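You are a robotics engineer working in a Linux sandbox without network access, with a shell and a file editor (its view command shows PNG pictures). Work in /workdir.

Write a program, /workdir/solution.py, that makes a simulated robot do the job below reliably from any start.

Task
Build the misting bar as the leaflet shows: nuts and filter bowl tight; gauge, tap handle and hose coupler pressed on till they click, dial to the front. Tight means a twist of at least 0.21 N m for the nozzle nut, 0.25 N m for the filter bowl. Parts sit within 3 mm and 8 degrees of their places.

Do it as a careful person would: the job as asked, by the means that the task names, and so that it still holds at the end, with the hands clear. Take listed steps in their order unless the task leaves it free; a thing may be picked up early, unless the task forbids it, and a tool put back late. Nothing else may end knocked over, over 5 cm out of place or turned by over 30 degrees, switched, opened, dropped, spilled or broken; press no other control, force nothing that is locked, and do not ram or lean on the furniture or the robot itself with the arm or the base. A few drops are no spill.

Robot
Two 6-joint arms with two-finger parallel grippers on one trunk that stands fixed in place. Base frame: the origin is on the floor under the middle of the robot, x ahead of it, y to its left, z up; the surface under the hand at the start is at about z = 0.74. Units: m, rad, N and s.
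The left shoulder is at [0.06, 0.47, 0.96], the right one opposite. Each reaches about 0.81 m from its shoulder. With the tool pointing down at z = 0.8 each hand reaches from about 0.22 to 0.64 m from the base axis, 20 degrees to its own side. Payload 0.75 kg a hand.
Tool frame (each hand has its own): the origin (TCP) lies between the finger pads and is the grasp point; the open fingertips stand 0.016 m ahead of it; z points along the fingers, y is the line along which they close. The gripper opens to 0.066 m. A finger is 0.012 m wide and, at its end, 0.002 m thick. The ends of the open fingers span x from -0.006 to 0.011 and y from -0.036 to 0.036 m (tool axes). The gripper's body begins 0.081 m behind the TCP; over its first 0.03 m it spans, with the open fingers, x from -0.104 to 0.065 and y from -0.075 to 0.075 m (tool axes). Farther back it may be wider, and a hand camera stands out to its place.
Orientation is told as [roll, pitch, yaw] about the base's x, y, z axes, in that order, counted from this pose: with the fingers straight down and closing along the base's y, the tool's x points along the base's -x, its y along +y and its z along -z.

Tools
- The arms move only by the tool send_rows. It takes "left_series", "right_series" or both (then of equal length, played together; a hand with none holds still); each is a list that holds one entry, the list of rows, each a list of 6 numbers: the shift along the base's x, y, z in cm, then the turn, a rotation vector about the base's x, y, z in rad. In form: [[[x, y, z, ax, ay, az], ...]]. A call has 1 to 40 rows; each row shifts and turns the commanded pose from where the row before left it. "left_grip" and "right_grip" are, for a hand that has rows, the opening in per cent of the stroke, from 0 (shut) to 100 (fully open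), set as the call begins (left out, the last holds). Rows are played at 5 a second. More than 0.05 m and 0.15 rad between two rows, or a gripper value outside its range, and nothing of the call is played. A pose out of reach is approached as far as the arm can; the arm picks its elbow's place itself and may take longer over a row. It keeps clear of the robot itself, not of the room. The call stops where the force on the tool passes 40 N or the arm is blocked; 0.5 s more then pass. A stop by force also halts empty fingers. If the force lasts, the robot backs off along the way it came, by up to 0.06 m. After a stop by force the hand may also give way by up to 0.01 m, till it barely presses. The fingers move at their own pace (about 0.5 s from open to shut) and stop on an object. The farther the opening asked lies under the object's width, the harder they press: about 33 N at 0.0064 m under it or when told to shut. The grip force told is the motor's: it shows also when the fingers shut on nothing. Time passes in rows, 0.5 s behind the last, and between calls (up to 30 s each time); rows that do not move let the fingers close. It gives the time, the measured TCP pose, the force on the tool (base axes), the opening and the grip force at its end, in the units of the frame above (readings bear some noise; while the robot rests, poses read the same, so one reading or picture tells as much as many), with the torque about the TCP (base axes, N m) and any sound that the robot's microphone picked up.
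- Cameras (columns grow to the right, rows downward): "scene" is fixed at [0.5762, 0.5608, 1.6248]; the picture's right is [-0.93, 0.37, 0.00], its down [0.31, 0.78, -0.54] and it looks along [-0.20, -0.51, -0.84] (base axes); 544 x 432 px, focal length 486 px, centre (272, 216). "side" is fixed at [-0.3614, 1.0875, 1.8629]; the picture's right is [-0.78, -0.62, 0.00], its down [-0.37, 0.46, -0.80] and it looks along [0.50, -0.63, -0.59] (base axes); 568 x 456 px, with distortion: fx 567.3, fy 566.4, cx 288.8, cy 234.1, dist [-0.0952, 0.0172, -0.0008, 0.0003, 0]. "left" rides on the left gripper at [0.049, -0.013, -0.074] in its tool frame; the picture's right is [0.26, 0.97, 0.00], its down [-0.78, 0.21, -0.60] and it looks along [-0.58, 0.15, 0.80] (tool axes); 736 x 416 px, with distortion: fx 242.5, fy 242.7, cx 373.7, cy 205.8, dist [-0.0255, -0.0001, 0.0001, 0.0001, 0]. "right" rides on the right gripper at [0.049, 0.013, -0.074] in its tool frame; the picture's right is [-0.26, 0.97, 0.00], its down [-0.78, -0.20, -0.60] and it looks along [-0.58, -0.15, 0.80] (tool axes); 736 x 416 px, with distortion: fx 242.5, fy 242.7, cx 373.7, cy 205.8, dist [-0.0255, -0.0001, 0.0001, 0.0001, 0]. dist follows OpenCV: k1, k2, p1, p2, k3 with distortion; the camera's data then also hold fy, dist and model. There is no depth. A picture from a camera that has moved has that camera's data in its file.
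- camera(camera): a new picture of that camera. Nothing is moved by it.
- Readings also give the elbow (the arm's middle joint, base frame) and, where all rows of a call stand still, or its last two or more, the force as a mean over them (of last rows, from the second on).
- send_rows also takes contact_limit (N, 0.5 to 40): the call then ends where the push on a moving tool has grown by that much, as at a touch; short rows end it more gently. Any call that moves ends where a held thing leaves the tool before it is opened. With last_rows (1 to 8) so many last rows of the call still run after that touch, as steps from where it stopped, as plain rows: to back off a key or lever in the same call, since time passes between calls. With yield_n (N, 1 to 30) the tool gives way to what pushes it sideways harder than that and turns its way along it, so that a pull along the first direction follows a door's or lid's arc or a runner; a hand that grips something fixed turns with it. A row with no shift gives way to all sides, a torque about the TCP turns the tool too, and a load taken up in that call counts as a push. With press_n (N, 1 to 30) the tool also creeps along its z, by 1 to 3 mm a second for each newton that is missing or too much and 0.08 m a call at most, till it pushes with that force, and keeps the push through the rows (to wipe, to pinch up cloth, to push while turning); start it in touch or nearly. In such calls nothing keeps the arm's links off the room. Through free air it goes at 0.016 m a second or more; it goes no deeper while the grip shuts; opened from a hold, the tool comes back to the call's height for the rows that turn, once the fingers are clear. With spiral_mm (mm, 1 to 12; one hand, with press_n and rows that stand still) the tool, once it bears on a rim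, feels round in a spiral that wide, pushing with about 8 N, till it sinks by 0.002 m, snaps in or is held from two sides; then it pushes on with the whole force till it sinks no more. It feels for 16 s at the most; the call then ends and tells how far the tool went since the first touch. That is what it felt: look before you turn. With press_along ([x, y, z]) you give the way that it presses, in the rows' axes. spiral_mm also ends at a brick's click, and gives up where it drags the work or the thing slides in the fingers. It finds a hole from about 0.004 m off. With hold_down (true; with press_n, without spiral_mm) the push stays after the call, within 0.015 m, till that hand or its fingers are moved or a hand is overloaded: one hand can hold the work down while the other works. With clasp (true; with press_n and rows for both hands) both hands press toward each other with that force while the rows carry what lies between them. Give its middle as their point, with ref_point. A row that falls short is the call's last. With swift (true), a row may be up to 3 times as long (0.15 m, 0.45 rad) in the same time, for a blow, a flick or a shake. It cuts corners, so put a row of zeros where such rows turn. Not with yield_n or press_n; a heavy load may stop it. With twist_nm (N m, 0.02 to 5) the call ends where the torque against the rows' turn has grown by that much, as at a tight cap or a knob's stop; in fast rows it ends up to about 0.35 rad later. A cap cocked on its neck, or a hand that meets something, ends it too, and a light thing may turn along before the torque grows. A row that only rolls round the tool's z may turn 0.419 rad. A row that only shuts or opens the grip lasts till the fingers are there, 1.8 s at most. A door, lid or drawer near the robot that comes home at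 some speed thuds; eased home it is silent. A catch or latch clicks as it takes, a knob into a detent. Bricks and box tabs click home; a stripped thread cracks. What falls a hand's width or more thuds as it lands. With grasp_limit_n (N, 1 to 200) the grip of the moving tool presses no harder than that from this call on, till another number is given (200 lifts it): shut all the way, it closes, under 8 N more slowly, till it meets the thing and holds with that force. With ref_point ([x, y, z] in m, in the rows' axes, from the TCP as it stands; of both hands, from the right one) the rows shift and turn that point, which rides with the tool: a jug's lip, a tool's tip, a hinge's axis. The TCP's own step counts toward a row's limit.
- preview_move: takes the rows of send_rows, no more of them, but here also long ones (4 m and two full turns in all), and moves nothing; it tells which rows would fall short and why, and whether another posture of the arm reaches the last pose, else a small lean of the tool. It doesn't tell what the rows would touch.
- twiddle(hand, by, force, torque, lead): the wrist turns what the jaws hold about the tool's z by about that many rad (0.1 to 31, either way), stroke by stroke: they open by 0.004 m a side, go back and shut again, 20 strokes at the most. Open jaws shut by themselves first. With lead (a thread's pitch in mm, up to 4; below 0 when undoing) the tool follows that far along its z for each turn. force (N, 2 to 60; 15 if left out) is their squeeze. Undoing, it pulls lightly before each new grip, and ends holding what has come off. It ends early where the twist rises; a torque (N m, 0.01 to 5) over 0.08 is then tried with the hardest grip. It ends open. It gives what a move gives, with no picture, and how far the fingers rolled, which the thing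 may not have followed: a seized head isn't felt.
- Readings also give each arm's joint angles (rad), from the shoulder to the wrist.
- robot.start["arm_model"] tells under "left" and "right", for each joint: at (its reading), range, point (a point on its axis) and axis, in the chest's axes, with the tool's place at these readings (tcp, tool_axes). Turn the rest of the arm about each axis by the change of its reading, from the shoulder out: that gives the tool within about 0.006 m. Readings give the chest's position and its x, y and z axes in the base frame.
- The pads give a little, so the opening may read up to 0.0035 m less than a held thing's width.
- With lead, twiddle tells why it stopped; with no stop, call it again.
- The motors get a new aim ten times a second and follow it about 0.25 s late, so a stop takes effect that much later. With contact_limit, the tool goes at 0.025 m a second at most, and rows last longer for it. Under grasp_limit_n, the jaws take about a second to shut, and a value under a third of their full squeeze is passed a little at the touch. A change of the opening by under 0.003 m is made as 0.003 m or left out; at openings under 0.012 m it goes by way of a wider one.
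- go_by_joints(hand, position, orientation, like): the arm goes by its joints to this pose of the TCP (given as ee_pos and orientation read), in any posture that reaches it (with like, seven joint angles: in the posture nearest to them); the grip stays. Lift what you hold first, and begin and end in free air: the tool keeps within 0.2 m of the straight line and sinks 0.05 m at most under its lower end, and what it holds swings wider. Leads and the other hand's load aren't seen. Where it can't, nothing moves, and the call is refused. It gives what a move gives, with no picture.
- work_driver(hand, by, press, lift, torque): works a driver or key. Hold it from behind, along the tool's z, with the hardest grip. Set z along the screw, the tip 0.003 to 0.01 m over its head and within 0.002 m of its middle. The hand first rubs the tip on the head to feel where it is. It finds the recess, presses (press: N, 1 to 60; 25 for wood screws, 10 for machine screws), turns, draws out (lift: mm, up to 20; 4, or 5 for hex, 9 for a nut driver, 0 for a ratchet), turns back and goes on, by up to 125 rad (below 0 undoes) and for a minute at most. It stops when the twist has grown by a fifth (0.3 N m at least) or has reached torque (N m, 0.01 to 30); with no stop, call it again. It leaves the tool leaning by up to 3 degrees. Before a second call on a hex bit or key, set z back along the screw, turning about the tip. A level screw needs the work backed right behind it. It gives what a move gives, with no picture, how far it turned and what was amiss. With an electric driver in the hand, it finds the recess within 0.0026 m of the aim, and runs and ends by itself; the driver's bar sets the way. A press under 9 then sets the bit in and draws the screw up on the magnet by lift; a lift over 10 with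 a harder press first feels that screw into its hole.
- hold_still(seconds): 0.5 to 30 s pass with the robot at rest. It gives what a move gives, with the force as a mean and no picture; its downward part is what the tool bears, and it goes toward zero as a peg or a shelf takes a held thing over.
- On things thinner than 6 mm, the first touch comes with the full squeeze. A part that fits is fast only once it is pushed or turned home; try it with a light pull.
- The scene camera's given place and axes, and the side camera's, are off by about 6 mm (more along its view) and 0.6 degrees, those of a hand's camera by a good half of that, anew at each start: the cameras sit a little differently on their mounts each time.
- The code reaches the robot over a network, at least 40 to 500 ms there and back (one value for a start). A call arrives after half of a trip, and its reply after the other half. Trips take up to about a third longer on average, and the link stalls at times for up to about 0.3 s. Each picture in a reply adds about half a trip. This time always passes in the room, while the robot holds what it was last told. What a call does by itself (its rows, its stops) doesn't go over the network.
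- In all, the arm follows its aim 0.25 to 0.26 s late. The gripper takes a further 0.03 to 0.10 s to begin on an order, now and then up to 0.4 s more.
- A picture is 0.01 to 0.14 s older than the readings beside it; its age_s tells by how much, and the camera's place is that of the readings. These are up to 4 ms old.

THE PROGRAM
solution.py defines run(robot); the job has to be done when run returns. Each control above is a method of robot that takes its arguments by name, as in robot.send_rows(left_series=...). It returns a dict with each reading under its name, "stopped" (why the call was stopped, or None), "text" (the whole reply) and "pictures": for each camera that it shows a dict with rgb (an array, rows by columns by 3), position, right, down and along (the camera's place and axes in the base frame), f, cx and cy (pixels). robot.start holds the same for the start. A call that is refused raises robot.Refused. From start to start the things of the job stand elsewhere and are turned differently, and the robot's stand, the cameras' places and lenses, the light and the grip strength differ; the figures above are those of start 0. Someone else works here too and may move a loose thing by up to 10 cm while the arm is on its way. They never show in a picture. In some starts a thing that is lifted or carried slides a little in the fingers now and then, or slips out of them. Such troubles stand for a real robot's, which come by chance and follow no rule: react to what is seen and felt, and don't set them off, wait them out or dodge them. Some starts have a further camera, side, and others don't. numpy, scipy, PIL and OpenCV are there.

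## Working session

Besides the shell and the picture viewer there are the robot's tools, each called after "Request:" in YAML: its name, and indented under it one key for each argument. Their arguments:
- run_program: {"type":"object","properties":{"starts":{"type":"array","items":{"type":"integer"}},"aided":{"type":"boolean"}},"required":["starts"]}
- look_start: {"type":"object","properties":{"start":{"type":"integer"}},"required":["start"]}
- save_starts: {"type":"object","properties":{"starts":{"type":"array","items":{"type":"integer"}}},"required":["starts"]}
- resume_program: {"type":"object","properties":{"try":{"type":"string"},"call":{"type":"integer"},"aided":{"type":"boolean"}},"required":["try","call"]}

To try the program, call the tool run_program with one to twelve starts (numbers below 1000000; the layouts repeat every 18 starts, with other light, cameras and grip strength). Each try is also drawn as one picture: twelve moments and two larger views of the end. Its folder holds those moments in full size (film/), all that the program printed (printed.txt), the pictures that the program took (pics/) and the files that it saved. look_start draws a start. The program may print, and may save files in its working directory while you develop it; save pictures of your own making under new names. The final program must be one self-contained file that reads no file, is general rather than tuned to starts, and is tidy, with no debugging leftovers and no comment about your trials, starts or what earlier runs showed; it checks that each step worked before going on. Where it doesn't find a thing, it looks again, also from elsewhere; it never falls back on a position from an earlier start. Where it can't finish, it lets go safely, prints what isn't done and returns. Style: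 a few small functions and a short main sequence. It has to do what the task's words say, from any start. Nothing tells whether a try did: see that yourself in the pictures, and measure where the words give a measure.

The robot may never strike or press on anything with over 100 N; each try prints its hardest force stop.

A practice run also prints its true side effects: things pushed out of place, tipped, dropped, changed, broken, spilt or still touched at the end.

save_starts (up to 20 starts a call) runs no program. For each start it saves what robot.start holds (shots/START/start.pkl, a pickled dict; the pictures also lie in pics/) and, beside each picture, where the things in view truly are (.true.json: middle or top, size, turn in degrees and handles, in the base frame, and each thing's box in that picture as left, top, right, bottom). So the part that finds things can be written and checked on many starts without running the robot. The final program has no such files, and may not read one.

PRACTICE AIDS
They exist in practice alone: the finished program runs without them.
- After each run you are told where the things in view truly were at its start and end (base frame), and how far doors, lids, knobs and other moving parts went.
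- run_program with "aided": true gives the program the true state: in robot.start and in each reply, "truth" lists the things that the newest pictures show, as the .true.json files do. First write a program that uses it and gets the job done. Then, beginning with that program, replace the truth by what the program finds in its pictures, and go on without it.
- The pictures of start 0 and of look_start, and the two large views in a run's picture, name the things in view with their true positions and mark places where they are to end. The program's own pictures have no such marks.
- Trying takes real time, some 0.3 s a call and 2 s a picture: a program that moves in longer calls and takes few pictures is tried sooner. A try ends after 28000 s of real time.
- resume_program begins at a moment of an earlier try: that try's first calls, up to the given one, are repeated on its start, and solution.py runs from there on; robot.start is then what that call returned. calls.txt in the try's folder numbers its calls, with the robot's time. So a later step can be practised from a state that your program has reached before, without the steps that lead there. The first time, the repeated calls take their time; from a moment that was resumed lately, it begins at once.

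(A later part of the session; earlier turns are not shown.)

```bash
cd /workdir; cat src/c_vision.py src/d_arm.py
```

```text
# ---------------------------------------------------------------- vision

OPPONENT = np.array([[.2, .2, .2], [.8, -.8, 0], [.4, .4, -.8]], np.float32)


def is_mat(rgb):
    r, g, b = np.moveaxis(rgb, -1, 0)
    return (g > 1.12 * r) & (b > 1.1 * r) & (np.abs(b - g) < 0.22 * g) & (g > 45) & (g < 2 * r)


def shade(shape, who, normals):
    return np.where(who[:, None] < 0, GREY, shape.rgb[who] * (0.67 + 0.33 * np.maximum(normals[:, 2:], -0.3)))


class View:
    """A picture, white-balanced on the mat, with its camera's pose."""

    def __init__(self, picture, C):
        self.lens = {key: value for key, value in picture.items() if key != 'rgb'}
        self.C = C
        rgb = cv2.GaussianBlur(np.asarray(picture['rgb'], np.float32), (0, 0), 0.7)
        mat = rgb[::3, ::3][is_mat(rgb[::3, ::3])]
        gain = MAT / np.median(mat, 0) if len(mat) > 300 else np.ones(3)
        self.rgb = rgb * gain.astype(np.float32) if gain.max() < 1.8 else rgb
        self.free = np.ones(rgb.shape[:2], np.uint8)

    def distort(self, xy):
        k1, k2, p1, p2 = self.lens.get('dist', np.zeros(4))[:4]
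        x, y = xy[..., 0], xy[..., 1]
        r2 = x * x + y * y
        g = 1 + r2 * (k1 + r2 * k2)
        return np.stack([x * g + 2 * p1 * x * y + p2 * (r2 + 2 * x * x),
                         y * g + p1 * (r2 + 2 * y * y) + 2 * p2 * x * y], -1)

    def scale(self):
        return np.array([self.lens['f'], self.lens.get('fy', self.lens['f'])]), (self.lens['cx'], self.lens['cy'])

    def pixels(self, X, C=None):
        Y, (f, centre) = apply(inv(self.C if C is None else C), X), self.scale()
        uv = self.distort(Y[..., :2] / np.maximum(Y[..., 2:], 0.35 * norm(Y)[..., None])) * f + centre
        return np.where(Y[..., 2:] > 0.35 * norm(Y)[..., None], uv, -999.)

    def rays(self, uv):
        f, centre = self.scale()
        xy = seen = (uv - centre) / f
        for _ in range(6):
            xy = xy + seen - self.distort(xy)
        return unit(np.c_[xy, np.ones(len(xy))]) @ self.C[:3, :3].T

    @staticmethod
    def sample(image, uv):
        flat = uv.reshape(-1, 2).astype(np.float32)
        grid = np.pad(flat, ((0, 1024 - len(flat) % 1024), (0, 0))).reshape(-1, 1024, 2)
        out = cv2.remap(image, grid[..., 0], grid[..., 1], cv2.INTER_LINEAR)
        return out.reshape(-1, *image.shape[2:])[:len(flat)].reshape(uv.shape[:-1] + image.shape[2:])

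    def shows(self, uv):
        return self.sample(self.free, uv) > 0

    def hide_fingers(self, mount, opening):
        """Takes the hand's own fingers out of the picture's usable part."""
        f, centre = self.scale()
        for corners in both_fingers(FINGER_WEDGE, opening) + both_fingers(FINGER_BASE, opening):
            chords = corners[:, None, None] + np.linspace(0, 1, 12)[:, None] * (corners - corners[:, None])[:, :, None]
            Y = apply(inv(mount), chords.reshape(-1, 3))
            xy = (Y[:, :2] / Y[:, 2:])[Y[:, 2] > 0.3 * norm(Y)]
            hull = cv2.convexHull(xy.astype(np.float32))[:, 0]
            ring = hull[:, None] + np.linspace(0, 1, 8)[:, None] * (np.roll(hull, -1, 0) - hull)[:, None]
            cv2.fillPoly(self.free, [np.round(self.distort(ring.reshape(-1, 2)) * f + centre).astype(np.int32)], 0)
        self.free = cv2.erode(self.free, np.ones((3, 3), np.uint8))

    def normals(self, X, neighbours):
        return unit(self.pixels(neighbours) - self.pixels(X))[:, ::-1] * [1, -1]

    def edges(self, shape, others=None, gap=0.025):
        """The shape's visible edge points, their normals in the picture and the colour step due across them."""
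        eye, scene = self.C[:3, 3], shape + others
        j, U, beside = shape.outline(eye, gap)
        keep = self.shows(self.pixels(shape.points(j, U)))
        j, U, X, beside = j[keep], U[keep], shape.points(j, U)[keep], shape.points(j, beside)[keep]
        uv, n = self.pixels(X), self.normals(X, beside)
        who, far, N = scene.cast(eye, self.rays(np.r_[uv - 0.8 * n, uv + 0.8 * n]))
        before, after = (shade(scene, who, N) @ OPPONENT.T).reshape(2, -1, 3)
        who, far, step = who.reshape(2, -1), far.reshape(2, -1) - norm(X - eye), after - before
        keep = ((who == j) & (np.abs(far) < 8 * MM)).any(0) & ((far > -2 * MM) | (who == j)).all(0) & (norm(step) > 12)
        self.last_outline = j[keep], U[keep]  # DEV
        return X[keep], n[keep], step[keep]

    def search(self, X, n, step, span):
        """For each edge point, how far along n the colour step most like the one due lies, and a weight."""
        t = np.arange(-span - 2, span + 3)
        uv, along_edge = self.pixels(X)[:, None] + t[:, None] * n[:, None], n[:, None, ::-1] * [1, -1]
        profile = sum(self.sample(self.rgb, uv + k * along_edge) for k in (-1, 0, 1)) @ OPPONENT.T / 3
        change, free = profile[:, 2:] - profile[:, :-2], self.shows(uv)
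        size, like = norm(change), np.einsum('ktc,kc->kt', change, unit(step))
        merit = np.minimum(like ** 2 / (size + 1e-6) / norm(step)[:, None] * 2, 1) * (like > 0.6 * size)
        merit = (merit * (free[:, 2:] & free[:, :-2]))[:, 1:-1]
        merit *= (size[:, 1:-1] >= size[:, 2:]) & (size[:, 1:-1] >= size[:, :-2])
        best, k = (merit * np.exp(-0.5 * (t[2:-2] / span) ** 2)).argmax(1), np.arange(len(X))
        left, peak, right = size[k, best], size[k, best + 1], size[k, best + 2]
        fraction = np.clip(0.5 * (left - right) / np.minimum(left - 2 * peak + right, -1e-6), -.5, .5)
        return t[best + 2] + fraction, np.where((merit[k, best] > 0.2) & (peak > 4), np.minimum(peak / 15, 1), 0)

    def slopes(self, X, n, centre):
        """How the points move along n in the picture under a twist about the centre."""
        uv = self.pixels(X)
        g = np.stack([((self.pixels(X + 1e-5 * e) - uv) * n).sum(1) / 1e-5 for e in np.eye(3)], 1)
        return np.c_[g, np.cross(X - centre, g)]


def align(views, edges_of, centre, prior, spans):
    """The twist about the centre that lays model edges on those in the views.

    edges_of(view, motion) gives the edges of the moved model; prior is the twist's information matrix.
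    Returns the motion, the information that the pictures gave, and the share and number of edge points met."""
    motion, known = np.eye(4), []
    for k, span in enumerate(spans):
        if k % 2 == 0:
            known = [(apply(inv(motion), X), n, step) for X, n, step in (edges_of(v, motion) for v in views)]
        pivot, rows = apply(motion, centre), []
        for view, (X, n, step) in zip(views, known):
            X = apply(motion, X)
            rows.append(np.c_[view.slopes(X, n, pivot), np.transpose(view.search(X, n, step, span))])
        J, d, w = np.split(np.concatenate(rows), [6, 7], 1)
        d, w, x = d[:, 0], w[:, 0], np.zeros(6)
        moved = np.r_[pivot - centre, rotvec(motion[:3, :3])]
        for width in span / np.array([2, 3, 4, 5]):
            weight = w / (1 + ((d - J @ x) / width) ** 2) ** 2 / (2 * width) ** 2
            information = J.T @ (J * weight[:, None])
            x = np.linalg.solve(information + prior, J.T @ (weight * d) - prior @ moved)
        motion = twist(x, pivot) @ motion
    met = ((w > 0) & (np.abs(d - J @ x) < 1)).sum()
    return motion, information, met / max(len(d), 1), met


def spread(shift, turn):
    """The information matrix of a pose known to within these deviations."""
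    return np.diag(1 / np.r_[np.broadcast_to(shift, 3), np.broadcast_to(turn, 3)] ** 2)


SLIDING = spread([4 * MM, 4 * MM, 1e-5], [1e-5, 1e-5, 0.02])


def rough_slides(view, edges, centre):
    """Of many slides over the mat, the few that lay these edges best on those in the view."""
    (X, n, step), gap, fits = edges, 18 * norm(view.C[:3, 3] - centre) / view.lens['f'], []
    for i, k, turn in product(range(-4, 5), range(-4, 5), (-0.12, 0, 0.12)):
        start = twist(np.array([i * gap, k * gap, 0, 0, 0, turn]), centre)
        motion, _, _, met = align([view], lambda _, m: (apply(m @ start, X), n, step), apply(start, centre),
                                  SLIDING / 9, (14, 9, 5, 3))
        fits.append((met, motion @ start))
    return [motion for _, motion in sorted(fits, key=lambda fit: -fit[0])[:8]]


def finger_edges(view, M, opening):
    """Edge points of the fingers of a tool at M, their outward normals in the picture and the colour step due."""
    found = []
    for lines, side in zip(both_fingers(FINGER_EDGES, opening), (-1, 1)):
        middle = apply(M, [3 * MM, side * (opening / 2 + 3 * MM), -15 * MM])
        for (a, b), t in zip(apply(M, lines), ((.05, .8, 14), (.25, .75, 4), (.06, .7, 14))):
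            X = a + np.linspace(*t)[:, None] * (b - a)
            n = view.normals(X, X + 1e-3 * (b - a))
            found.append(np.c_[X, n * np.sign(((view.pixels(X) - view.pixels(middle)) * n).sum(1))[:, None]])
    X, n = np.split(np.concatenate(found), [3], 1)
    return X, n, np.tile([45., -20, -5], (len(X), 1))


def find_mount(views, opening, nominal):
    """The hand camera's pose in the tool frame, from the fingers' edges in its views."""
    fits = []
    for d in np.r_[np.zeros((1, 3)), np.array(list(product((-5, 5), (-4, 4), (-6, 6)))) * MM]:
        for view in views:
            view.C = shifted(nominal, d)
        motion, _, share, _ = align(views, lambda v, m: finger_edges(v, m, opening), view.C[:3, 3],
                                    spread(8 * MM, 0.007), (26, 16, 10, 5, 3, 3))
        fits.append((share, inv(motion) @ view.C))
    return max(fits, key=lambda fit: fit[0])[1]


def find_bench(view, shape):
    """A rough camera pose, by matching the mat's pattern seen from above with the bench's."""
    def grid(xs, ys):
        return np.stack(np.broadcast_arrays(xs[:, None], ys[None], 0.), -1)

    cell = 8 * MM
    xs, ys = np.arange(-34, 23) * cell, np.arange(-62, 63) * cell
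    model = grid(xs, ys)
    who = shape.cast(UP * 50, unit(model.reshape(-1, 3) - UP * 50))[0].reshape(model.shape[:2])
    pattern = np.where(who == 1, 1, np.where(who == 0, -1, -2)).astype(np.float32)
    seen = np.where(is_mat(view.rgb), 1, -1).astype(np.float32) * view.free
    ground, eye, ranked = grid(np.arange(-54, 43) * cell, np.arange(-92, 93) * cell), view.C[:3, 3], []
    for roll in np.radians([-7, -3.5, 0, 3.5, 7]):
        for pitch in np.radians([-7, -3.5, 0, 3.5, 7]):
            for yaw in np.radians(np.arange(-18, 19, 3)):
                C = twist(np.array([0, 0, 0, roll, pitch, yaw]), eye) @ view.C
                above = view.sample(seen, view.pixels(ground, C))
                match = cv2.matchTemplate(above, pattern, cv2.TM_CCORR)
                i, k = np.unravel_index(match.argmax(), match.shape)
                cover = np.abs(above[i:i + len(xs), k:k + len(ys)] * pattern).sum()
                ranked.append((2.5 * match[i, k] - 1.5 * cover, shifted(C, model[0, 0] - ground[i, k])))
    return [C for _, C in sorted(ranked, key=lambda entry: -entry[0])[:6]]


# ---------------------------------------------------------------- an arm: calibration and motion

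BENCH_GUESS = pose(p=(0.495, -0.03, 0.748))
ERROR_SD = np.r_[.02, .02, .02, .05, .05, .07, .08, .1, .005, .012, .012, .12, [.5 * MM] * 3, [.003] * 3]
LOOK_NOISE = np.linalg.inv(spread(0.35 * MM, 0.0015))


def screws(points, axes, at):
    """The twists at a point that turns about these axes give."""
    return np.c_[np.cross(axes, at - points), axes].T


class Calibration:
    """Joint offsets, the bench's place and the tool's offset, fitted to where the camera saw itself."""

    def __init__(self, hand):
        self.hand, self.mount = hand, MOUNT[hand]
        self.x, self.covariance, self.sightings = np.zeros(18), np.diag(ERROR_SD ** 2), []

    def frames(self):
        return twist(self.x[6:12], np.zeros(3)) @ inv(BENCH_GUESS), twist(self.x[12:], np.zeros(3))

    def true(self, read):
        """The tool's true pose on the bench for a pose as the robot reads it."""
        base, tool = self.frames()
        return base @ forward(self.hand, inverse(self.hand, read) + self.x[:6])[0] @ tool

    def joints(self, M):
        """The joint readings at which the tool truly has the pose M."""
        base, tool = self.frames()
        return inverse(self.hand, inv(base) @ M @ inv(tool)) - self.x[:6]

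    def read(self, M):
        return forward(self.hand, self.joints(M))[0]

    def camera(self, read):
        """The camera's pose and its derivatives by the calibration's numbers."""
        base, tool = self.frames()
        M, points, axes = forward(self.hand, inverse(self.hand, read) + self.x[:6])
        M = base @ M @ tool
        C, still = M @ self.mount, np.zeros((3, 3))
        return C, np.c_[screws(apply(base, points), axes @ base[:3, :3].T, C[:3, 3]),
                        np.r_[np.eye(3), still], screws(self.x[6:9], np.eye(3), C[:3, 3]),
                        np.r_[M[:3, :3], still], screws(M[:3, 3], M[:3, :3].T, C[:3, 3])]

    def learn(self, read, C, information):
        self.sightings.append((read, C, np.linalg.inv(np.linalg.inv(information + np.eye(6)) + LOOK_NOISE)))
        for _ in range(5 if len(self.sightings) < 6 else 1):
            H, g = np.diag(ERROR_SD ** -2), -self.x / ERROR_SD ** 2
            for read, C, W in self.sightings:
                expected, A = self.camera(read)
                r = offset(C, expected)
                W = W / (1 + r @ W @ r / 40 * (len(self.sightings) >= 6))
                H, g = H + A.T @ W @ A, g + A.T @ W @ r
            self.covariance = np.linalg.inv(H)
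            self.x = self.x + self.covariance @ g

    def place(self, view, read, shape, others=None):
        """Sets the view's camera pose from the bench in its picture and learns from it; tells whether it could."""
        expected, A = self.camera(read)
        doubt = 2 * A @ self.covariance @ A.T + 2 * LOOK_NOISE
        blur = np.sqrt(np.trace(doubt[:3, :3]) / 0.2 ** 2 + np.trace(doubt[3:, 3:])) * view.lens['f']
        view.C, tries = expected, []
        spans = (20, 14, 9, 5, 3, 3) if blur > 5 else (5, 3, 3)
        prior = spread(0.02, 0.06) if blur > 40 else np.linalg.inv(doubt)
        for view.C in find_bench(view, shape) if blur > 40 else [expected]:
            motion, information, share, met = align(
                [view], lambda v, m: v.edges(shape.at(m), others and others.at(m)), view.C[:3, 3], prior, spans)
            tries.append((share * (met > (150 if blur > 5 else 40)), inv(motion) @ view.C, information))
        share, C, information = max(tries, key=lambda entry: entry[0])
        view.C, view.share, view.blur = (C if share > 0.5 else expected), share, blur
        if share > 0.5:
            self.learn(read, C, information)
        return share > 0.5
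```

```bash
cd /workdir; cat src/e_find.py src/f_move.py
```

```text
# ---------------------------------------------------------------- finding parts

def misfit(seen, due, darkest=0.55):
    """From 0 to 1, how unlike the colour due a colour is, whatever the light on it."""
    light, light_due = seen.mean(-1), due.mean(-1)
    hue, hue_due = seen - light[..., None], due - light_due[..., None]
    k = np.clip((hue * hue_due).sum(-1) / ((hue_due ** 2).sum(-1) + 1), 0.85 * darkest, 1.6)[..., None]
    off_hue = norm(hue - k * hue_due) / (4 + 0.07 * light + 0.18 * norm(k * hue_due))
    off_light = (light - np.clip(light, darkest * light_due, 1.3 * light_due + 12)) / (8 + 0.08 * light)
    return 1 - np.exp(-off_hue ** 2 - off_light ** 2)


class Patch:
    """A square of a view round a point, to compare with shapes drawn there."""
    SIZE = 45

    def __init__(self, view, centre, radius, scene):
        self.eye = view.C[:3, 3]
        across = unit(np.cross(centre - self.eye, view.C[:3, 0]))
        self.axes = np.array([across, unit(np.cross(centre - self.eye, across))])
        self.cell = radius / (self.SIZE // 2)
        X = centre + (np.indices((self.SIZE, self.SIZE))[::-1].reshape(2, -1).T * self.cell - radius) @ self.axes
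        self.rays, self.seen = unit(X - self.eye), view.sample(view.rgb, view.pixels(X))
        self.free = view.shows(view.pixels(X))
        who, self.far, N = scene.cast(self.eye, self.rays)
        self.plain, self.gains = np.where(who >= 0, misfit(self.seen, shade(scene, who, N), 0.5), 0.8), {}

    def compare(self, shape):
        """How much better the shape explains the pixels, how many it explains, and how many it covers."""
        who, far, N = shape.cast(self.eye, self.rays)
        front = (far < self.far) & self.free
        wrong = misfit(self.seen[front], shade(shape, who[front], N[front]))
        return np.array([(self.plain[front] - wrong).sum(), (1 - wrong).sum(), front.sum()])

    def light(self, shape):
        """How bright the shape shows, as a share of its brightness in the open."""
        who, far, N = shape.cast(self.eye, self.rays)
        front = (far < self.far) & self.free
        seen, due = self.seen[front], shade(shape, who[front], N[front])
        alike = misfit(seen, due, 0.25) < 0.5
        if alike.sum() <= 0.3 * len(alike):
            return 1
        return np.clip(np.median(seen[alike].sum(1) / due[alike].sum(1)), 0.3, 1)

    def slide(self, shape, shifts):
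        """Roughly how much better the shape explains the pixels at each of these shifts."""
        who, far, _ = shape.cast(self.eye, self.rays)
        total, square = 0, (self.SIZE, self.SIZE)
        for rgb in set(map(tuple, shape.rgb)):
            if rgb not in self.gains:
                gain = (self.plain - misfit(self.seen, np.array(rgb), 0.45)) * self.free
                self.gains[rgb] = gain.reshape(square).astype(np.float32)
            stencil = ((far < self.far) & (shape.rgb == rgb).all(1)[who]).reshape(square).astype(np.float32)
            total = total + cv2.filter2D(self.gains[rgb], -1, stencil, borderType=cv2.BORDER_CONSTANT)
        return View.sample(total, shifts @ self.axes.T / self.cell + self.SIZE // 2)


def blobs(view, kind, scene):
    """Points on the table under the patches of a kind's colour that the scene does not explain."""
    rgb, eye = view.rgb[::2, ::2], view.C[:3, 3]
    mask = (misfit(rgb, np.array(kind.colour, np.float32), 0.4) < 0.5) & (view.free[::2, ::2] > 0)
    rays = view.rays(np.argwhere(mask)[:, ::-1] * 2.)
    X = eye + rays * (kind.key_height - eye[2]) / np.minimum(rays[:, 2:], -0.01)
    keep = (norm(X - eye) < 0.42) & on_table(X)
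    who, _, N = scene.cast(eye, rays[keep])
    keep[keep] = (who >= 0) & (misfit(rgb[mask][keep], shade(scene, who, N), 0.5) > 0.6)
    mask[mask] = keep
    mask = cv2.morphologyEx(mask.astype(np.uint8), cv2.MORPH_OPEN, np.ones((2, 2), np.uint8))
    _, _, stats, middles = cv2.connectedComponentsWithStats(mask)
    rays = view.rays(middles[1:] * 2 - 1)
    far = (kind.key_height - eye[2]) / np.minimum(rays[:, 2], -0.01)
    area = stats[1:, 4] * (2 * far / view.lens['f']) ** 2
    return [(a, point) for a, point in zip(area, eye + rays * far[:, None]) if a > 25 * MM ** 2]


def refine(kind, M, views, scene, prior, spans=(6, 4, 3, 3, 2), light=1):
    """The part's pose fitted to its edges in the views, and the share of them that was met."""
    shape = kind.shape.lit(light)
    motion, _, share, _ = align(views, lambda v, m: v.edges(shape.at(m @ M), scene, 0.012),
                                apply(M, kind.middle), prior, spans)
    return motion @ M, share


def nearby(scene, point, reach=0.07):
    """The solids that may show round a point."""
    return Shape([s for s, near in zip(scene.solids, norm(scene.pose[:, :3, 3] - point) < scene.radius + reach) if near])


def on_table(X):
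    return (np.abs(X[..., 0] + 0.04) < 0.21) & (np.abs(X[..., 1]) < 0.59)


def ground(X):
    """The height of the mat or the table under points."""
    return np.where((np.abs(X[..., 0] + 0.05) < 0.17) & (np.abs(X[..., 1]) < 0.44), 0, TABLE_Z * MM)


def seeing(views, point, most=4):
    """The nearest views that show a point."""
    near = [v for v in views if v.shows(v.pixels(point)) and norm(v.C[:3, 3] - point) < 0.45]
    return sorted(near, key=lambda v: norm(v.C[:3, 3] - point))[:most]


def resting_poses(kind, point, patches, scene):
    """For each way in which a part can rest, the few poses near a point that suit the patches' colours best."""
    steps = np.linspace(-0.7, 0.7, 21) * kind.extent
    eye = point * [1, 1, 0] + 5 * UP
    floor = point * [1, 1, 0] + np.stack(np.meshgrid(steps, steps, [0]), -1).reshape(-1, 3)
    top = eye[2] - scene.cast(eye, unit(floor - eye))[1]
    floor[:, 2] = np.where(np.abs(top) < 0.025, top, ground(floor))
    places = np.r_[floor, np.minimum(floor, [1, 1, 3.5 * MM])]
    guesses = []
    for R, height in kind.rests:
        centre = np.r_[point[:2], height]
        shape = kind.shape.at(pose(R, centre - R @ kind.middle))
        gains = sum(patch.slide(shape, places + UP * height - centre) for patch in patches)
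        guesses.append((gains.max(), pose(R, places[gains.argmax()] + UP * height - R @ kind.middle)))
    chosen = []
    for _, M in sorted(guesses, key=lambda guess: -guess[0]):
        alike = [other for other in chosen if abs(M[2, 2] - other[2, 2]) + abs(M[2, 0] - other[2, 0]) < 0.01]
        if len(alike) < 3 and all(kind.turn_between(M, other) > 0.5 for other in alike):
            chosen.append(M)
    return chosen


def recognise(kind, point, views, scene):
    """The poses near a point in which the views show a part of this kind, each as (merit, kind, pose)."""
    scene, views, found = nearby(scene, point), seeing(views, point), []
    patches = [Patch(v, point, 1.7 * kind.extent, scene) for v in views]

    def colours(M):
        gain, good, covered = sum(patch.compare(kind.shape.at(M)) for patch in patches)
        return gain / len(patches) * (patches[0].cell / MM) ** 2, good / (covered + 5)

    for M in resting_poses(kind, point, patches, scene) if views else []:
        if colours(M)[1] > 0.4:
            tilt = 0.005 if abs(M[2, 2]) > 0.99 else 0.15
            M, share = refine(kind, M, views, scene, spread(3 * MM, [tilt, tilt, 0.2]))
            gain, match = colours(M)
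            if share > 0.42 and match > 0.55 and gain > 80 and on_table(M[:3, 3]):
                found.append((gain * share, kind, M))
    return found


def detect(kind, views, scene):
    """The parts of a kind that the views may show on the table, each as (merit, kind, pose)."""
    found, tried = [], []
    for _, point in sorted((blob for v in views for blob in blobs(v, kind, scene)), key=lambda blob: -blob[0]):
        if all(norm((point - other)[:2]) > 0.6 * kind.extent for other in tried):
            here = recognise(kind, point, views, scene)
            found += here
            tried += [point] + [apply(M, kind.middle) for _, _, M in here]
    return found


# ---------------------------------------------------------------- moving an arm

REACH = 0.596
PLAY, PLAY_BY_LOAD = np.array([2.2, 2.2, 6.5, 2.3, 2.8, 1.8]) * 1e-3, np.array([0, 0.028, 0, 0, 0, 0])
SAG = np.array([0, 0.044, 0.025, 0.03, 0.03, 0])
STIFFNESS = np.array([350., 480., 300., 150., 150., 8.])
MOST_BIAS = np.array([0.015, 0.025, 0.03, 0.03, 0.03, 0.06])
CRUISE = 0.17
TRUNK_FRONT, TRUNK_TOP = 0.165, 1.0


class Setback(Exception):
    """A move or a check did not come off; the step is begun again."""


def reading(reply, hand):
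    roll, pitch, yaw = reply[hand + '_orientation']
    return pose(rz(yaw) @ ry(pitch) @ rx(roll) @ DOWN, reply[hand + '_ee_pos'])


def give(hand, q):
    """How far each joint sags from its aim, and how far it trails it through friction."""
    M, points, axes = forward(hand, q)
    masses = np.array([points[2], points[3], points[3] + 0.1 * M[:3, 2]])
    shares = np.array([[0, 0, 0], [.25, .25, .5], [0, .35, .65], [0, 0, 1], [0, 0, 1], [0, 0, 0]])
    load = (np.cross(shares @ masses - points, -UP) * axes).sum(1)
    return SAG * load, PLAY + PLAY_BY_LOAD * np.abs(load)


def bearing(hand, q):
    """How far each joint's aim must lead for the fingertips to push straight down with one newton."""
    M, points, axes = forward(hand, q)
    return -np.cross(axes, apply(M, PINCH) - points)[:, 2] / STIFFNESS


def between(A, B, step, turn):
    """Evenly spaced poses after A up to B."""
    d = offset(B, A)
    n = int(max(norm(d[:3]) / step, norm(d[3:]) / turn)) + 1
    return [twist(d * k / n, A[:3, 3]) @ A for k in range(1, n + 1)]


class Arm:
    """One arm with its gripper and camera. Poses given to it are true poses on the bench."""

    def __init__(self, robot, hand):
        self.robot, self.hand, self.calibration = robot, hand, Calibration(hand)
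        self.clicked, self.parked, self.taken_at = False, False, None
        self.note(robot.start)
        self.start_afresh()
        self.aim = pose(DOWN, self.aim[:3, 3])

    def note(self, reply):
        self.reply, self.read = reply, reading(reply, self.hand)
        self.width = reply[self.hand + '_grip_width']
        self.force = np.array(reply.get(self.hand + '_mean force', reply[self.hand + '_contact_force']))
        self.torque = np.array(reply[self.hand + '_ft_torque'])
        self.clicked |= any(sound in str(reply.get('heard')) for sound in ('snap', 'click'))

    def start_afresh(self):
        """Takes the commanded pose to be the one that holds the hand where it is."""
        self.due, self.trail, self.bias, self.doubt = inverse(self.hand, self.read), np.zeros(6), np.zeros(6), np.full(6, 3.)
        self.goal = self.read  # DEV
        self.aim = forward(self.hand, self.due - give(self.hand, self.due)[0])[0]

    @property
    def pose(self):
        return self.calibration.true(self.read)

    def wrist(self, M):
        """The wrist's place from the shoulder, in the bench's axes."""
        return M[:3, 3] - HAND * M[:3, 2] - apply(self.calibration.frames()[0], shoulder(self.hand))

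    def strain(self, M):
        """How awkward a tool pose is for the arm; infinite where it cannot take it."""
        q, reach = self.calibration.joints(M), norm(self.wrist(M))
        room = np.minimum(q - JOINT_LOW, JOINT_HIGH - q).min()
        if reach > REACH or room < 0:
            return np.inf
        body = apply(inv(self.calibration.frames()[0]) @ M, PALM)
        if ((body[:, 0] < TRUNK_FRONT) & (body[:, 2] < TRUNK_TOP)).any():
            return np.inf
        return (max(reach - 0.56, 0) / 0.03) ** 2 + (max(0.3 - room, 0) / 0.2) ** 2 + 0.3 * q[3] ** 2 + 0.05 * q[5] ** 2

    def within_reach(self, M):
        """The pose, drawn level toward the shoulder as far as needed."""
        w = self.wrist(M)
        most = np.sqrt(max(REACH ** 2 - w[2] ** 2, 0.01))
        return shifted(M, np.r_[w[:2] * min(most / norm(w[:2]) - 1, 0), 0])

    def rows_to(self, target, last, push):
        """Rows to a pose as the robot reads it, allowing for the joints' sag and friction."""
        start, rows = forward(self.hand, self.due)[0], []
        self.goal = target  # DEV
        way = [start] + between(start, target, 0.035, 0.125)
        if last and norm(offset(way[-1], way[-2])[:3]) > 12 * MM:
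            way[-1:-1] = [twist(offset(way[-1], way[-2]) * t, way[-2][:3, 3]) @ way[-2] for t in (0.55, 0.85)]
        for M in way[1:]:
            q = inverse(self.hand, M)
            (sag, play), lead = give(self.hand, q), push * bearing(self.hand, q)
            self.due, self.trail = q, np.clip((q - self.due + 0.4 * lead) / (0.15 * play), -1, 1)
            aim = forward(self.hand, q - sag + self.trail * play + self.bias + lead)[0]
            for step in between(self.aim, aim, 0.049, 0.148):
                d = offset(step, self.aim).round(4)
                self.aim = twist(d, self.aim[:3, 3]) @ self.aim
                rows.append([float(v) for v in np.r_[(d[:3] * 100).round(2), d[3:]]])
        return rows

    def trim(self):
        """Makes later aims allow for what the joints that have just moved miss their angles by."""
        gain = self.doubt / (self.doubt + 1) * (np.abs(self.trail) == 1)
        self.bias = np.clip(self.bias + gain * (self.due - inverse(self.hand, self.read)), -MOST_BIAS, MOST_BIAS)
        self.doubt = (1 - gain) * self.doubt + 0.08 * (gain > 0)

    def attempt(self, *poses, opening=None, rest=0, push=0, **options):
        """Goes through the poses, pushing down with so many newtons; tells whether it was not stopped."""
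        self.due, self.parked = inverse(self.hand, self.read), False
        rows = sum((self.rows_to(self.calibration.read(M), M is poses[-1], push) for M in poses), []) + [[0.] * 6] * rest
        if opening is not None:
            options[self.hand + '_grip'] = float(np.clip(opening / STROKE * 100, 0, 100))
        for first in range(0, len(rows), 40):
            self.note(self.robot.send_rows(**{self.hand + '_series': [rows[first:first + 40]]}, **options))
            trace(self, len(rows), push)  # DEV
            if self.reply['stopped'] or 'now the measured one' in self.reply['text']:
                self.start_afresh()
                return False
        if poses and not push and self.force[2] < 4:
            self.trim()
        return True

    def move(self, *poses, **options):
        if not self.attempt(*poses, **options):
            raise Setback(f"the {self.hand} arm was stopped: {self.reply['stopped']}")

    def error(self, M, point=PINCH):
        now = self.pose
        return np.r_[apply(M, point) - apply(now, point), rotvec(M[:3, :3] @ now[:3, :3].T)]

    def settle(self, M, within=1.2 * MM, tries=4):
        """Goes to a pose in free air, again and again till the hand is there."""
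        for _ in range(tries):
            self.move(M)
            d = self.error(M)
            if (norm(d[:3] * [1, 1, 0.4]) < within and norm(d[3:]) < 0.02) or self.force[2] > 9:
                break
        if norm(d[:3] * [1, 1, 0.6]) > 6 * MM:
            raise Setback(f'the {self.hand} hand does not get to its place')

    def sink(self, M, depth, step=3 * MM):
        """Goes down from a pose in steps till the hand meets something; returns the way that is left."""
        lowest = apply(M, PINCH)[2] - depth
        for down in np.linspace(0, depth + 2 * MM, int(depth / step) + 3)[1:]:
            self.move(shifted(M, -UP * down), rest=2)
            lag = -self.error(shifted(M, -UP * down))[2]
            if self.force[2] > 7 or lag > 6 * MM or (self.force[2] > 4 and lag > 1.5 * MM):
                break
            if apply(self.pose, PINCH)[2] < lowest + 0.5 * MM:
                break
        return apply(self.pose, PINCH)[2] - lowest

    def rise(self, height):
        self.move(self.within_reach(shifted(self.pose, UP * height)), rest=1)

    def travel(self, M, **options):
        """Goes up, across and down to a pose."""
        ends = [self.within_reach(shifted(P, UP * max(CRUISE - P[2, 3], 0))) for P in (self.pose, M)]
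        q0, q1 = (self.calibration.joints(P) for P in ends)
        n = int(max(norm(ends[1][:3, 3] - ends[0][:3, 3]) / 0.03, np.abs(q1 - q0).max() / 0.1)) + 2
        across = [self.within_reach(pose(self.calibration.true(forward(self.hand, q0 + t * (q1 - q0))[0])[:3, :3],
                                         (1 - t) * ends[0][:3, 3] + t * ends[1][:3, 3])) for t in np.linspace(0, 1, n)]
        self.move(*across, M, rest=1, **options)

    def park(self):
        if not self.parked:
            self.travel(self.calibration.true(pose(DOWN, [0.31, 0.55 * SIDE[self.hand], 1.03])), opening=STROKE)
            self.parked = True

    def grip(self, opening):
        self.move(opening=opening, rest=2)

    def picture(self):
        return self.robot.camera(camera=self.hand)['pictures'][self.hand]

    def view(self, picture, read, opening):
        """A picture of the hand's camera as a view from where the calibration puts it."""
        view = View(picture, self.calibration.camera(read)[0])
        view.hide_fingers(self.calibration.mount, opening)
        return view

    def viewpoint(self, point, heading, tilt):
        """The tool pose that has a point in clear view, from a heading and with a forward tilt."""
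        R = rz(heading * SIDE[self.hand]) @ ry(-tilt) @ DOWN
        sight = unit(np.array([-0.24, 0.08 * SIDE[self.hand], 0.96]))
        return self.within_reach(pose(R, point - R @ (sight * 0.27 + self.calibration.mount[:3, 3])))
```

```bash
cd /workdir; cat src/g_plan.py src/h_bench.py
```

```text
# ---------------------------------------------------------------- choosing grasps

def clearance(M, opening, obstacles):
    """How far the hand keeps from the obstacles; its bulk counts as nearer than the fingertips."""
    tips = np.concatenate(both_fingers(FINGER_TIP, opening))
    bulk = np.concatenate(both_fingers(FINGER_ROOT, opening) + [PALM])
    return min(obstacles.distance(apply(M, tips), 6 * MM), obstacles.distance(apply(M, bulk), 12 * MM) - 6 * MM)


def hand_cost(arm, M, opening, obstacles, way):
    """The cost of the hand's coming to a pose from a point that lies `way` off it."""
    cost = arm.strain(M) + 1.5 * angle(M[:3, 2], -UP) ** 2
    if cost < np.inf:
        cost += 0.5 * arm.strain(shifted(M, way))
    if cost < np.inf:
        room = min(clearance(shifted(M, t * way), opening, obstacles) for t in (0, 0.5, 1))
        cost += ((6 * MM - room) / (3.5 * MM)) ** 2 if room > 0.3 * MM else np.inf
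    return cost


def best_spin(arm, kind, M, grasp, obstacles, taking):
    """The cost of taking a part from a pose, or of putting it there, and that pose in its best spin."""
    options = [(np.inf, M)]
    for spun in M @ kind.spins:
        P = spun @ grasp.G
        if P[2, 2] < -0.4 and abs(P[2, 1]) < 0.3:
            P, way = (P, -0.04 * P[:3, 2]) if taking else (shifted(P, UP * 3 * MM), 0.04 * UP)
            options.append((hand_cost(arm, P, grasp.opening, obstacles, way) + 20 * P[2, 1] ** 2, spun))
    return min(options, key=lambda option: option[0])


def usable(arms, kind, M, obstacles, taking, among=None):
    """For each arm and grasp that will do at a pose of the part, the cost and the pose in its best spin."""
    pairs = among if among is not None else [(arm, grasp) for arm in arms for grasp in kind.grasps]
    costs = {(arm, grasp): best_spin(arm, kind, M, grasp, obstacles, taking) for arm, grasp in pairs}
    return {pair: entry for pair, entry in costs.items() if entry[0] < np.inf}


def cheapest(takes, puts):
    """The cheapest (cost, arm, grasp, pose from, pose to) that both ends allow."""
    return min([(takes[pair][0] + puts[pair][0] + pair[1].price, *pair, takes[pair][1], puts[pair][1])
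                for pair in takes if pair in puts], key=lambda move: move[0], default=(np.inf,))


def resting_places(kind, bench):
    """Poses in which a part may be set down: on free spots of the mat's front, or in its holder."""
    things, places = Shape(bench.scene().solids[2:]), []
    for middle in 0.15, 0, -0.15:
        spots = [np.array([x, middle + y, 0]) for x in (-0.16, -0.11) for y in (0, -0.04, 0.04)]
        room, spot = max(((things.distance(spot[None], 0.075), spot) for spot in spots), key=lambda entry: entry[0])
        if room > kind.extent + 0.02:
            places += [pose(R, spot + UP * height - R @ kind.middle) for R, height in kind.stands]
    return places + kind.holders


def handiest(arms, poses, opening, obstacles):
    """The arm and the pose, of (price, pose) pairs, in which a hand best comes down on something."""
    options = [(price + hand_cost(arm, P, opening, obstacles, 0.03 * UP) + 0.3 * arm.parked, arm, P)
               for arm in arms for price, P in poses]
    cost, arm, P = min(options, key=lambda option: option[0])
    if cost == np.inf:
        raise Setback('no hand gets at the part')
    return arm, P


def strokes(arms, centre, opening, obstacles):
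    """The arm, lean and range of yaws that turn a thing about its upright axis in the longest strokes."""
    options, yaws = [], np.arange(-2 * np.pi, 2 * np.pi, np.pi / 30)
    for arm in arms:
        for lean in np.r_[LEANS[:7], -LEANS[1:7]]:
            poses = [pinching(centre, lean, yaw) for yaw in yaws[:60]]
            fit = [hand_cost(arm, P, opening, obstacles, 0.02 * UP) - 1.5 * lean ** 2 < 3 for P in poses] * 2
            joints, first = [arm.calibration.joints(P) for P in poses] * 2, 0
            for k in range(len(yaws)):
                if not fit[k] or not fit[k - 1] or np.abs(joints[k] - joints[k - 1]).max() > 0.6:
                    first = k
                elif yaws[k] - yaws[first] < 4.9:
                    options.append((np.log(yaws[k] - yaws[first] + 0.01) - 1.2 * abs(lean) - 0.2 * arm.parked,
                                    arm, lean, yaws[k], yaws[first]))
    if not options:
        raise Setback('no arm can turn the part')
    return max(options, key=lambda option: option[0])[1:]


# ---------------------------------------------------------------- what is known of the bench

class Part:
    def __init__(self, kind, M):
        self.kind, self.pose, self.fitted = kind, kind.levelled(M), False

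    @property
    def middle(self):
        return apply(self.pose, self.kind.middle)

    def covers(self, points):
        return norm(points.mean(0) - self.middle) < 0.012 or self.kind.shape.at(self.pose).distance(points) < 0


def grounded(kind, M):
    """The pose let down, or raised, onto the open mat or table if it is nearly on it."""
    X = apply(M, kind.hull)
    gap = (X[:, 2] - ground(X)).min()
    bare = FIXTURES.cast(apply(M, kind.middle) + UP, -UP[None])[0][0] < 2
    return shifted(M, -UP * gap * (bare and abs(gap) < 4 * MM))


def settled(kind, M):
    """The pose into which a part falls when it is let go on its foot's edge."""
    return grounded(kind, pose(rot(np.cross(M[:3, 2], UP)) @ M[:3, :3], M[:3, 3])) if M[2, 2] > 0.9 else M


class Bench:
    """The two arms, the manifold's pose and the parts that have been found."""

    def __init__(self, robot):
        self.arms = [Arm(robot, hand) for hand in SIDE]
        self.bar, self.bands, self.parts, self.in_doubt = np.eye(4), [WHITE] * 4, [], None

    def manifold(self, motion=np.eye(4)):
        return manifold(self.bands).at(motion @ self.bar)

    def things(self, but=None):
        shapes = [part.kind.shape.at(part.pose) for part in self.parts if part is not but]
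        return Shape(sum((shape.solids for shape in shapes), [])) if shapes else None

    def scene(self, but=None):
        return FIXTURES + self.manifold() + self.things(but)

    def loose(self, kind):
        return [part for part in self.parts if part.kind is kind and not part.fitted]

    def use(self, arm):
        """Gets the other arm out of this one's way."""
        for other in self.arms:
            if other is not arm:
                other.park()

    def slide(self, motion):
        """Moves the manifold, which is loose on the mat, with all that is on it."""
        self.bar = motion @ self.bar
        for part in self.parts:
            part.pose = motion @ part.pose if part.fitted else part.pose

    def match(self, view, centre, start):
        """A slide of the manifold, fitted to a view from a start, and the share and number of its edges then met."""
        self.slide(start)
        others = FIXTURES + self.things()
        motion, _, share, met = align([view], lambda v, m: v.edges(self.manifold(m), others), apply(start, centre),
                                      SLIDING, (16, 10, 6, 4, 3, 3))
        self.slide(inv(start))
        return motion @ start, share, met

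    def track(self, view, centre):
        """Slides the manifold to where a view shows it; tells whether the view agrees with it then."""
        motion, share, met = self.match(view, centre, np.eye(4))
        if share < 0.35 and met > 130 * share:
            starts = rough_slides(view, view.edges(self.manifold(), FIXTURES + self.things()), centre)
            motion, share, met = max([(motion, share, met)] + [self.match(view, centre, start) for start in starts],
                                     key=lambda fit: fit[1] * fit[2])
            log('   regain', fmt(apply(motion, centre) - centre), '%.2f' % share, met)  # DEV
        if share > 0.45 and met > 60:
            self.slide(motion)
        self.seen = share, met  # DEV
        return share > 0.3 or met <= 130 * share

    def look(self, arm):
        """A new view from a hand; the manifold's pose and the arm's calibration follow it."""
        view = arm.view(arm.picture(), arm.read, arm.width)
        centre = apply(self.bar, [0, np.clip(arm.pose[1, 3], -0.2, 0.2), 0.03])
        found = self.track(view, centre)
        arm.calibration.place(view, arm.read, FIXTURES + self.manifold(), self.things())
        note_look(self, arm, view, *self.seen)  # DEV
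        if not found and norm(arm.pose[:3, 3] - centre) < 0.1:
            raise Setback('the manifold is not where it was seen')
        return view

    def survey(self, arm):
        """Calibrates an arm and its camera on five views of its side of the bench."""
        side, shots = SIDE[arm.hand], []
        self.use(arm)
        for x, y, heading, tilt in ((-.05, .12, -.5, -.15), (-.12, .33, .6, -.1), (.03, .35, -.6, .1),
                                    (-.06, .42, -1.3, 0), (-.06, .3, 1.4, 0)):
            arm.travel(arm.viewpoint(np.array([x, y * side, 0]), heading, tilt), opening=STROKE)
            shots.append((arm.picture(), arm.read, arm.width))
            if not arm.calibration.sightings:
                arm.calibration.place(arm.view(*shots[-1]), arm.read, self.scene())
        arm.calibration = Calibration(arm.hand)
        arm.calibration.mount = find_mount([View(shot[0], None) for shot in shots], arm.width, MOUNT[arm.hand])
        views = []
        for shot in shots:
            view = arm.view(*shot)
            views += [view] * int(arm.calibration.place(view, shot[1], self.scene()))
        log('survey', arm.hand, [round(v.share, 2) for v in views], np.degrees(arm.calibration.x[:6]).round(1))  # DEV
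        return views

    def read_band(self, y, views):
        """The colour of an outlet's band, which tells the nozzle that goes there."""
        def likeness(rgb):
            band = Shape(turned(rgb, (39.1, 27.8), (46.1, 27.8), at=(0, y, 0))).at(self.bar)
            return sum(Patch(v, centre, 0.02, self.scene()).compare(band)[1] for v in seeing(views, centre))

        centre = apply(self.bar, np.array([0, y, 42.6]) * MM)
        for _ in range(3):
            if max(map(likeness, NOZZLES)) > 30:
                return max(NOZZLES, key=likeness)
            views = self.inspect(centre)
        raise Setback("an outlet's band is not to be seen")

    def spot(self, kinds, views):
        """Takes the parts of these kinds that the views show, and that are not known yet, onto the list."""
        scene = self.scene()
        found = [entry for kind in kinds for entry in detect(kind, views, scene)]
        for merit, kind, M in sorted(found, key=lambda entry: -entry[0]):
            core = apply(M, (kind.hull + kind.middle) / 2)
            if self.manifold().distance(core) > -2 * MM and not any(part.covers(core) for part in self.parts):
                self.parts.append(Part(kind, grounded(kind, M)))
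                log('found', kind.name, round(merit), show(self.parts[-1].pose))  # DEV

    def inspect(self, place):
        """Two views of a place on the bench, from different sides."""
        arm, views = self.arms[int(place[1] < 0)], []
        self.use(arm)
        for heading in -0.7, 0.5:
            poses = [arm.viewpoint(place, heading, tilt) for tilt in (0.05, -0.2, 0.3)]
            arm.travel(next((M for M in poses if arm.strain(M) < np.inf), poses[0]), opening=STROKE)
            views.append(self.look(arm))
        return views

    def search(self, kind, near):
        """Looks all over the table, from a place outward, till a loose part of a kind shows."""
        places = [np.array([x, y, 0]) for y in (0.4, 0.14, -0.14, -0.4) for x in (-0.14, 0.06)]
        for place in sorted(places, key=lambda place: norm(place - near)):
            self.spot([kind], self.inspect(place))
            if self.loose(kind):
                return
        raise Setback(f'no {kind.name} is to be seen')

    def check(self, part, views, prior, spans=(8, 6, 4, 3, 2)):
        """Fits a part's pose to the views; returns it, and the share of its edges that shows if its colours do."""
        kind, scene = part.kind, nearby(self.scene(part), part.middle)
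        light = np.mean([Patch(v, part.middle, 1.2 * kind.extent, scene).light(kind.shape.at(part.pose)) for v in views])
        M, share = refine(kind, part.pose, views, scene, prior, spans, light)
        gain, good, covered = sum(Patch(v, apply(M, kind.middle), 1.2 * kind.extent, scene)
                                  .compare(kind.shape.lit(light).at(M)) for v in views)
        note_fit(part, M, views[-1], scene, share, gain / (covered + 5), good / (covered + 5))  # DEV
        return M, share * (share > 0.25 and good > 0.35 * covered and gain > -0.08 * covered)
```

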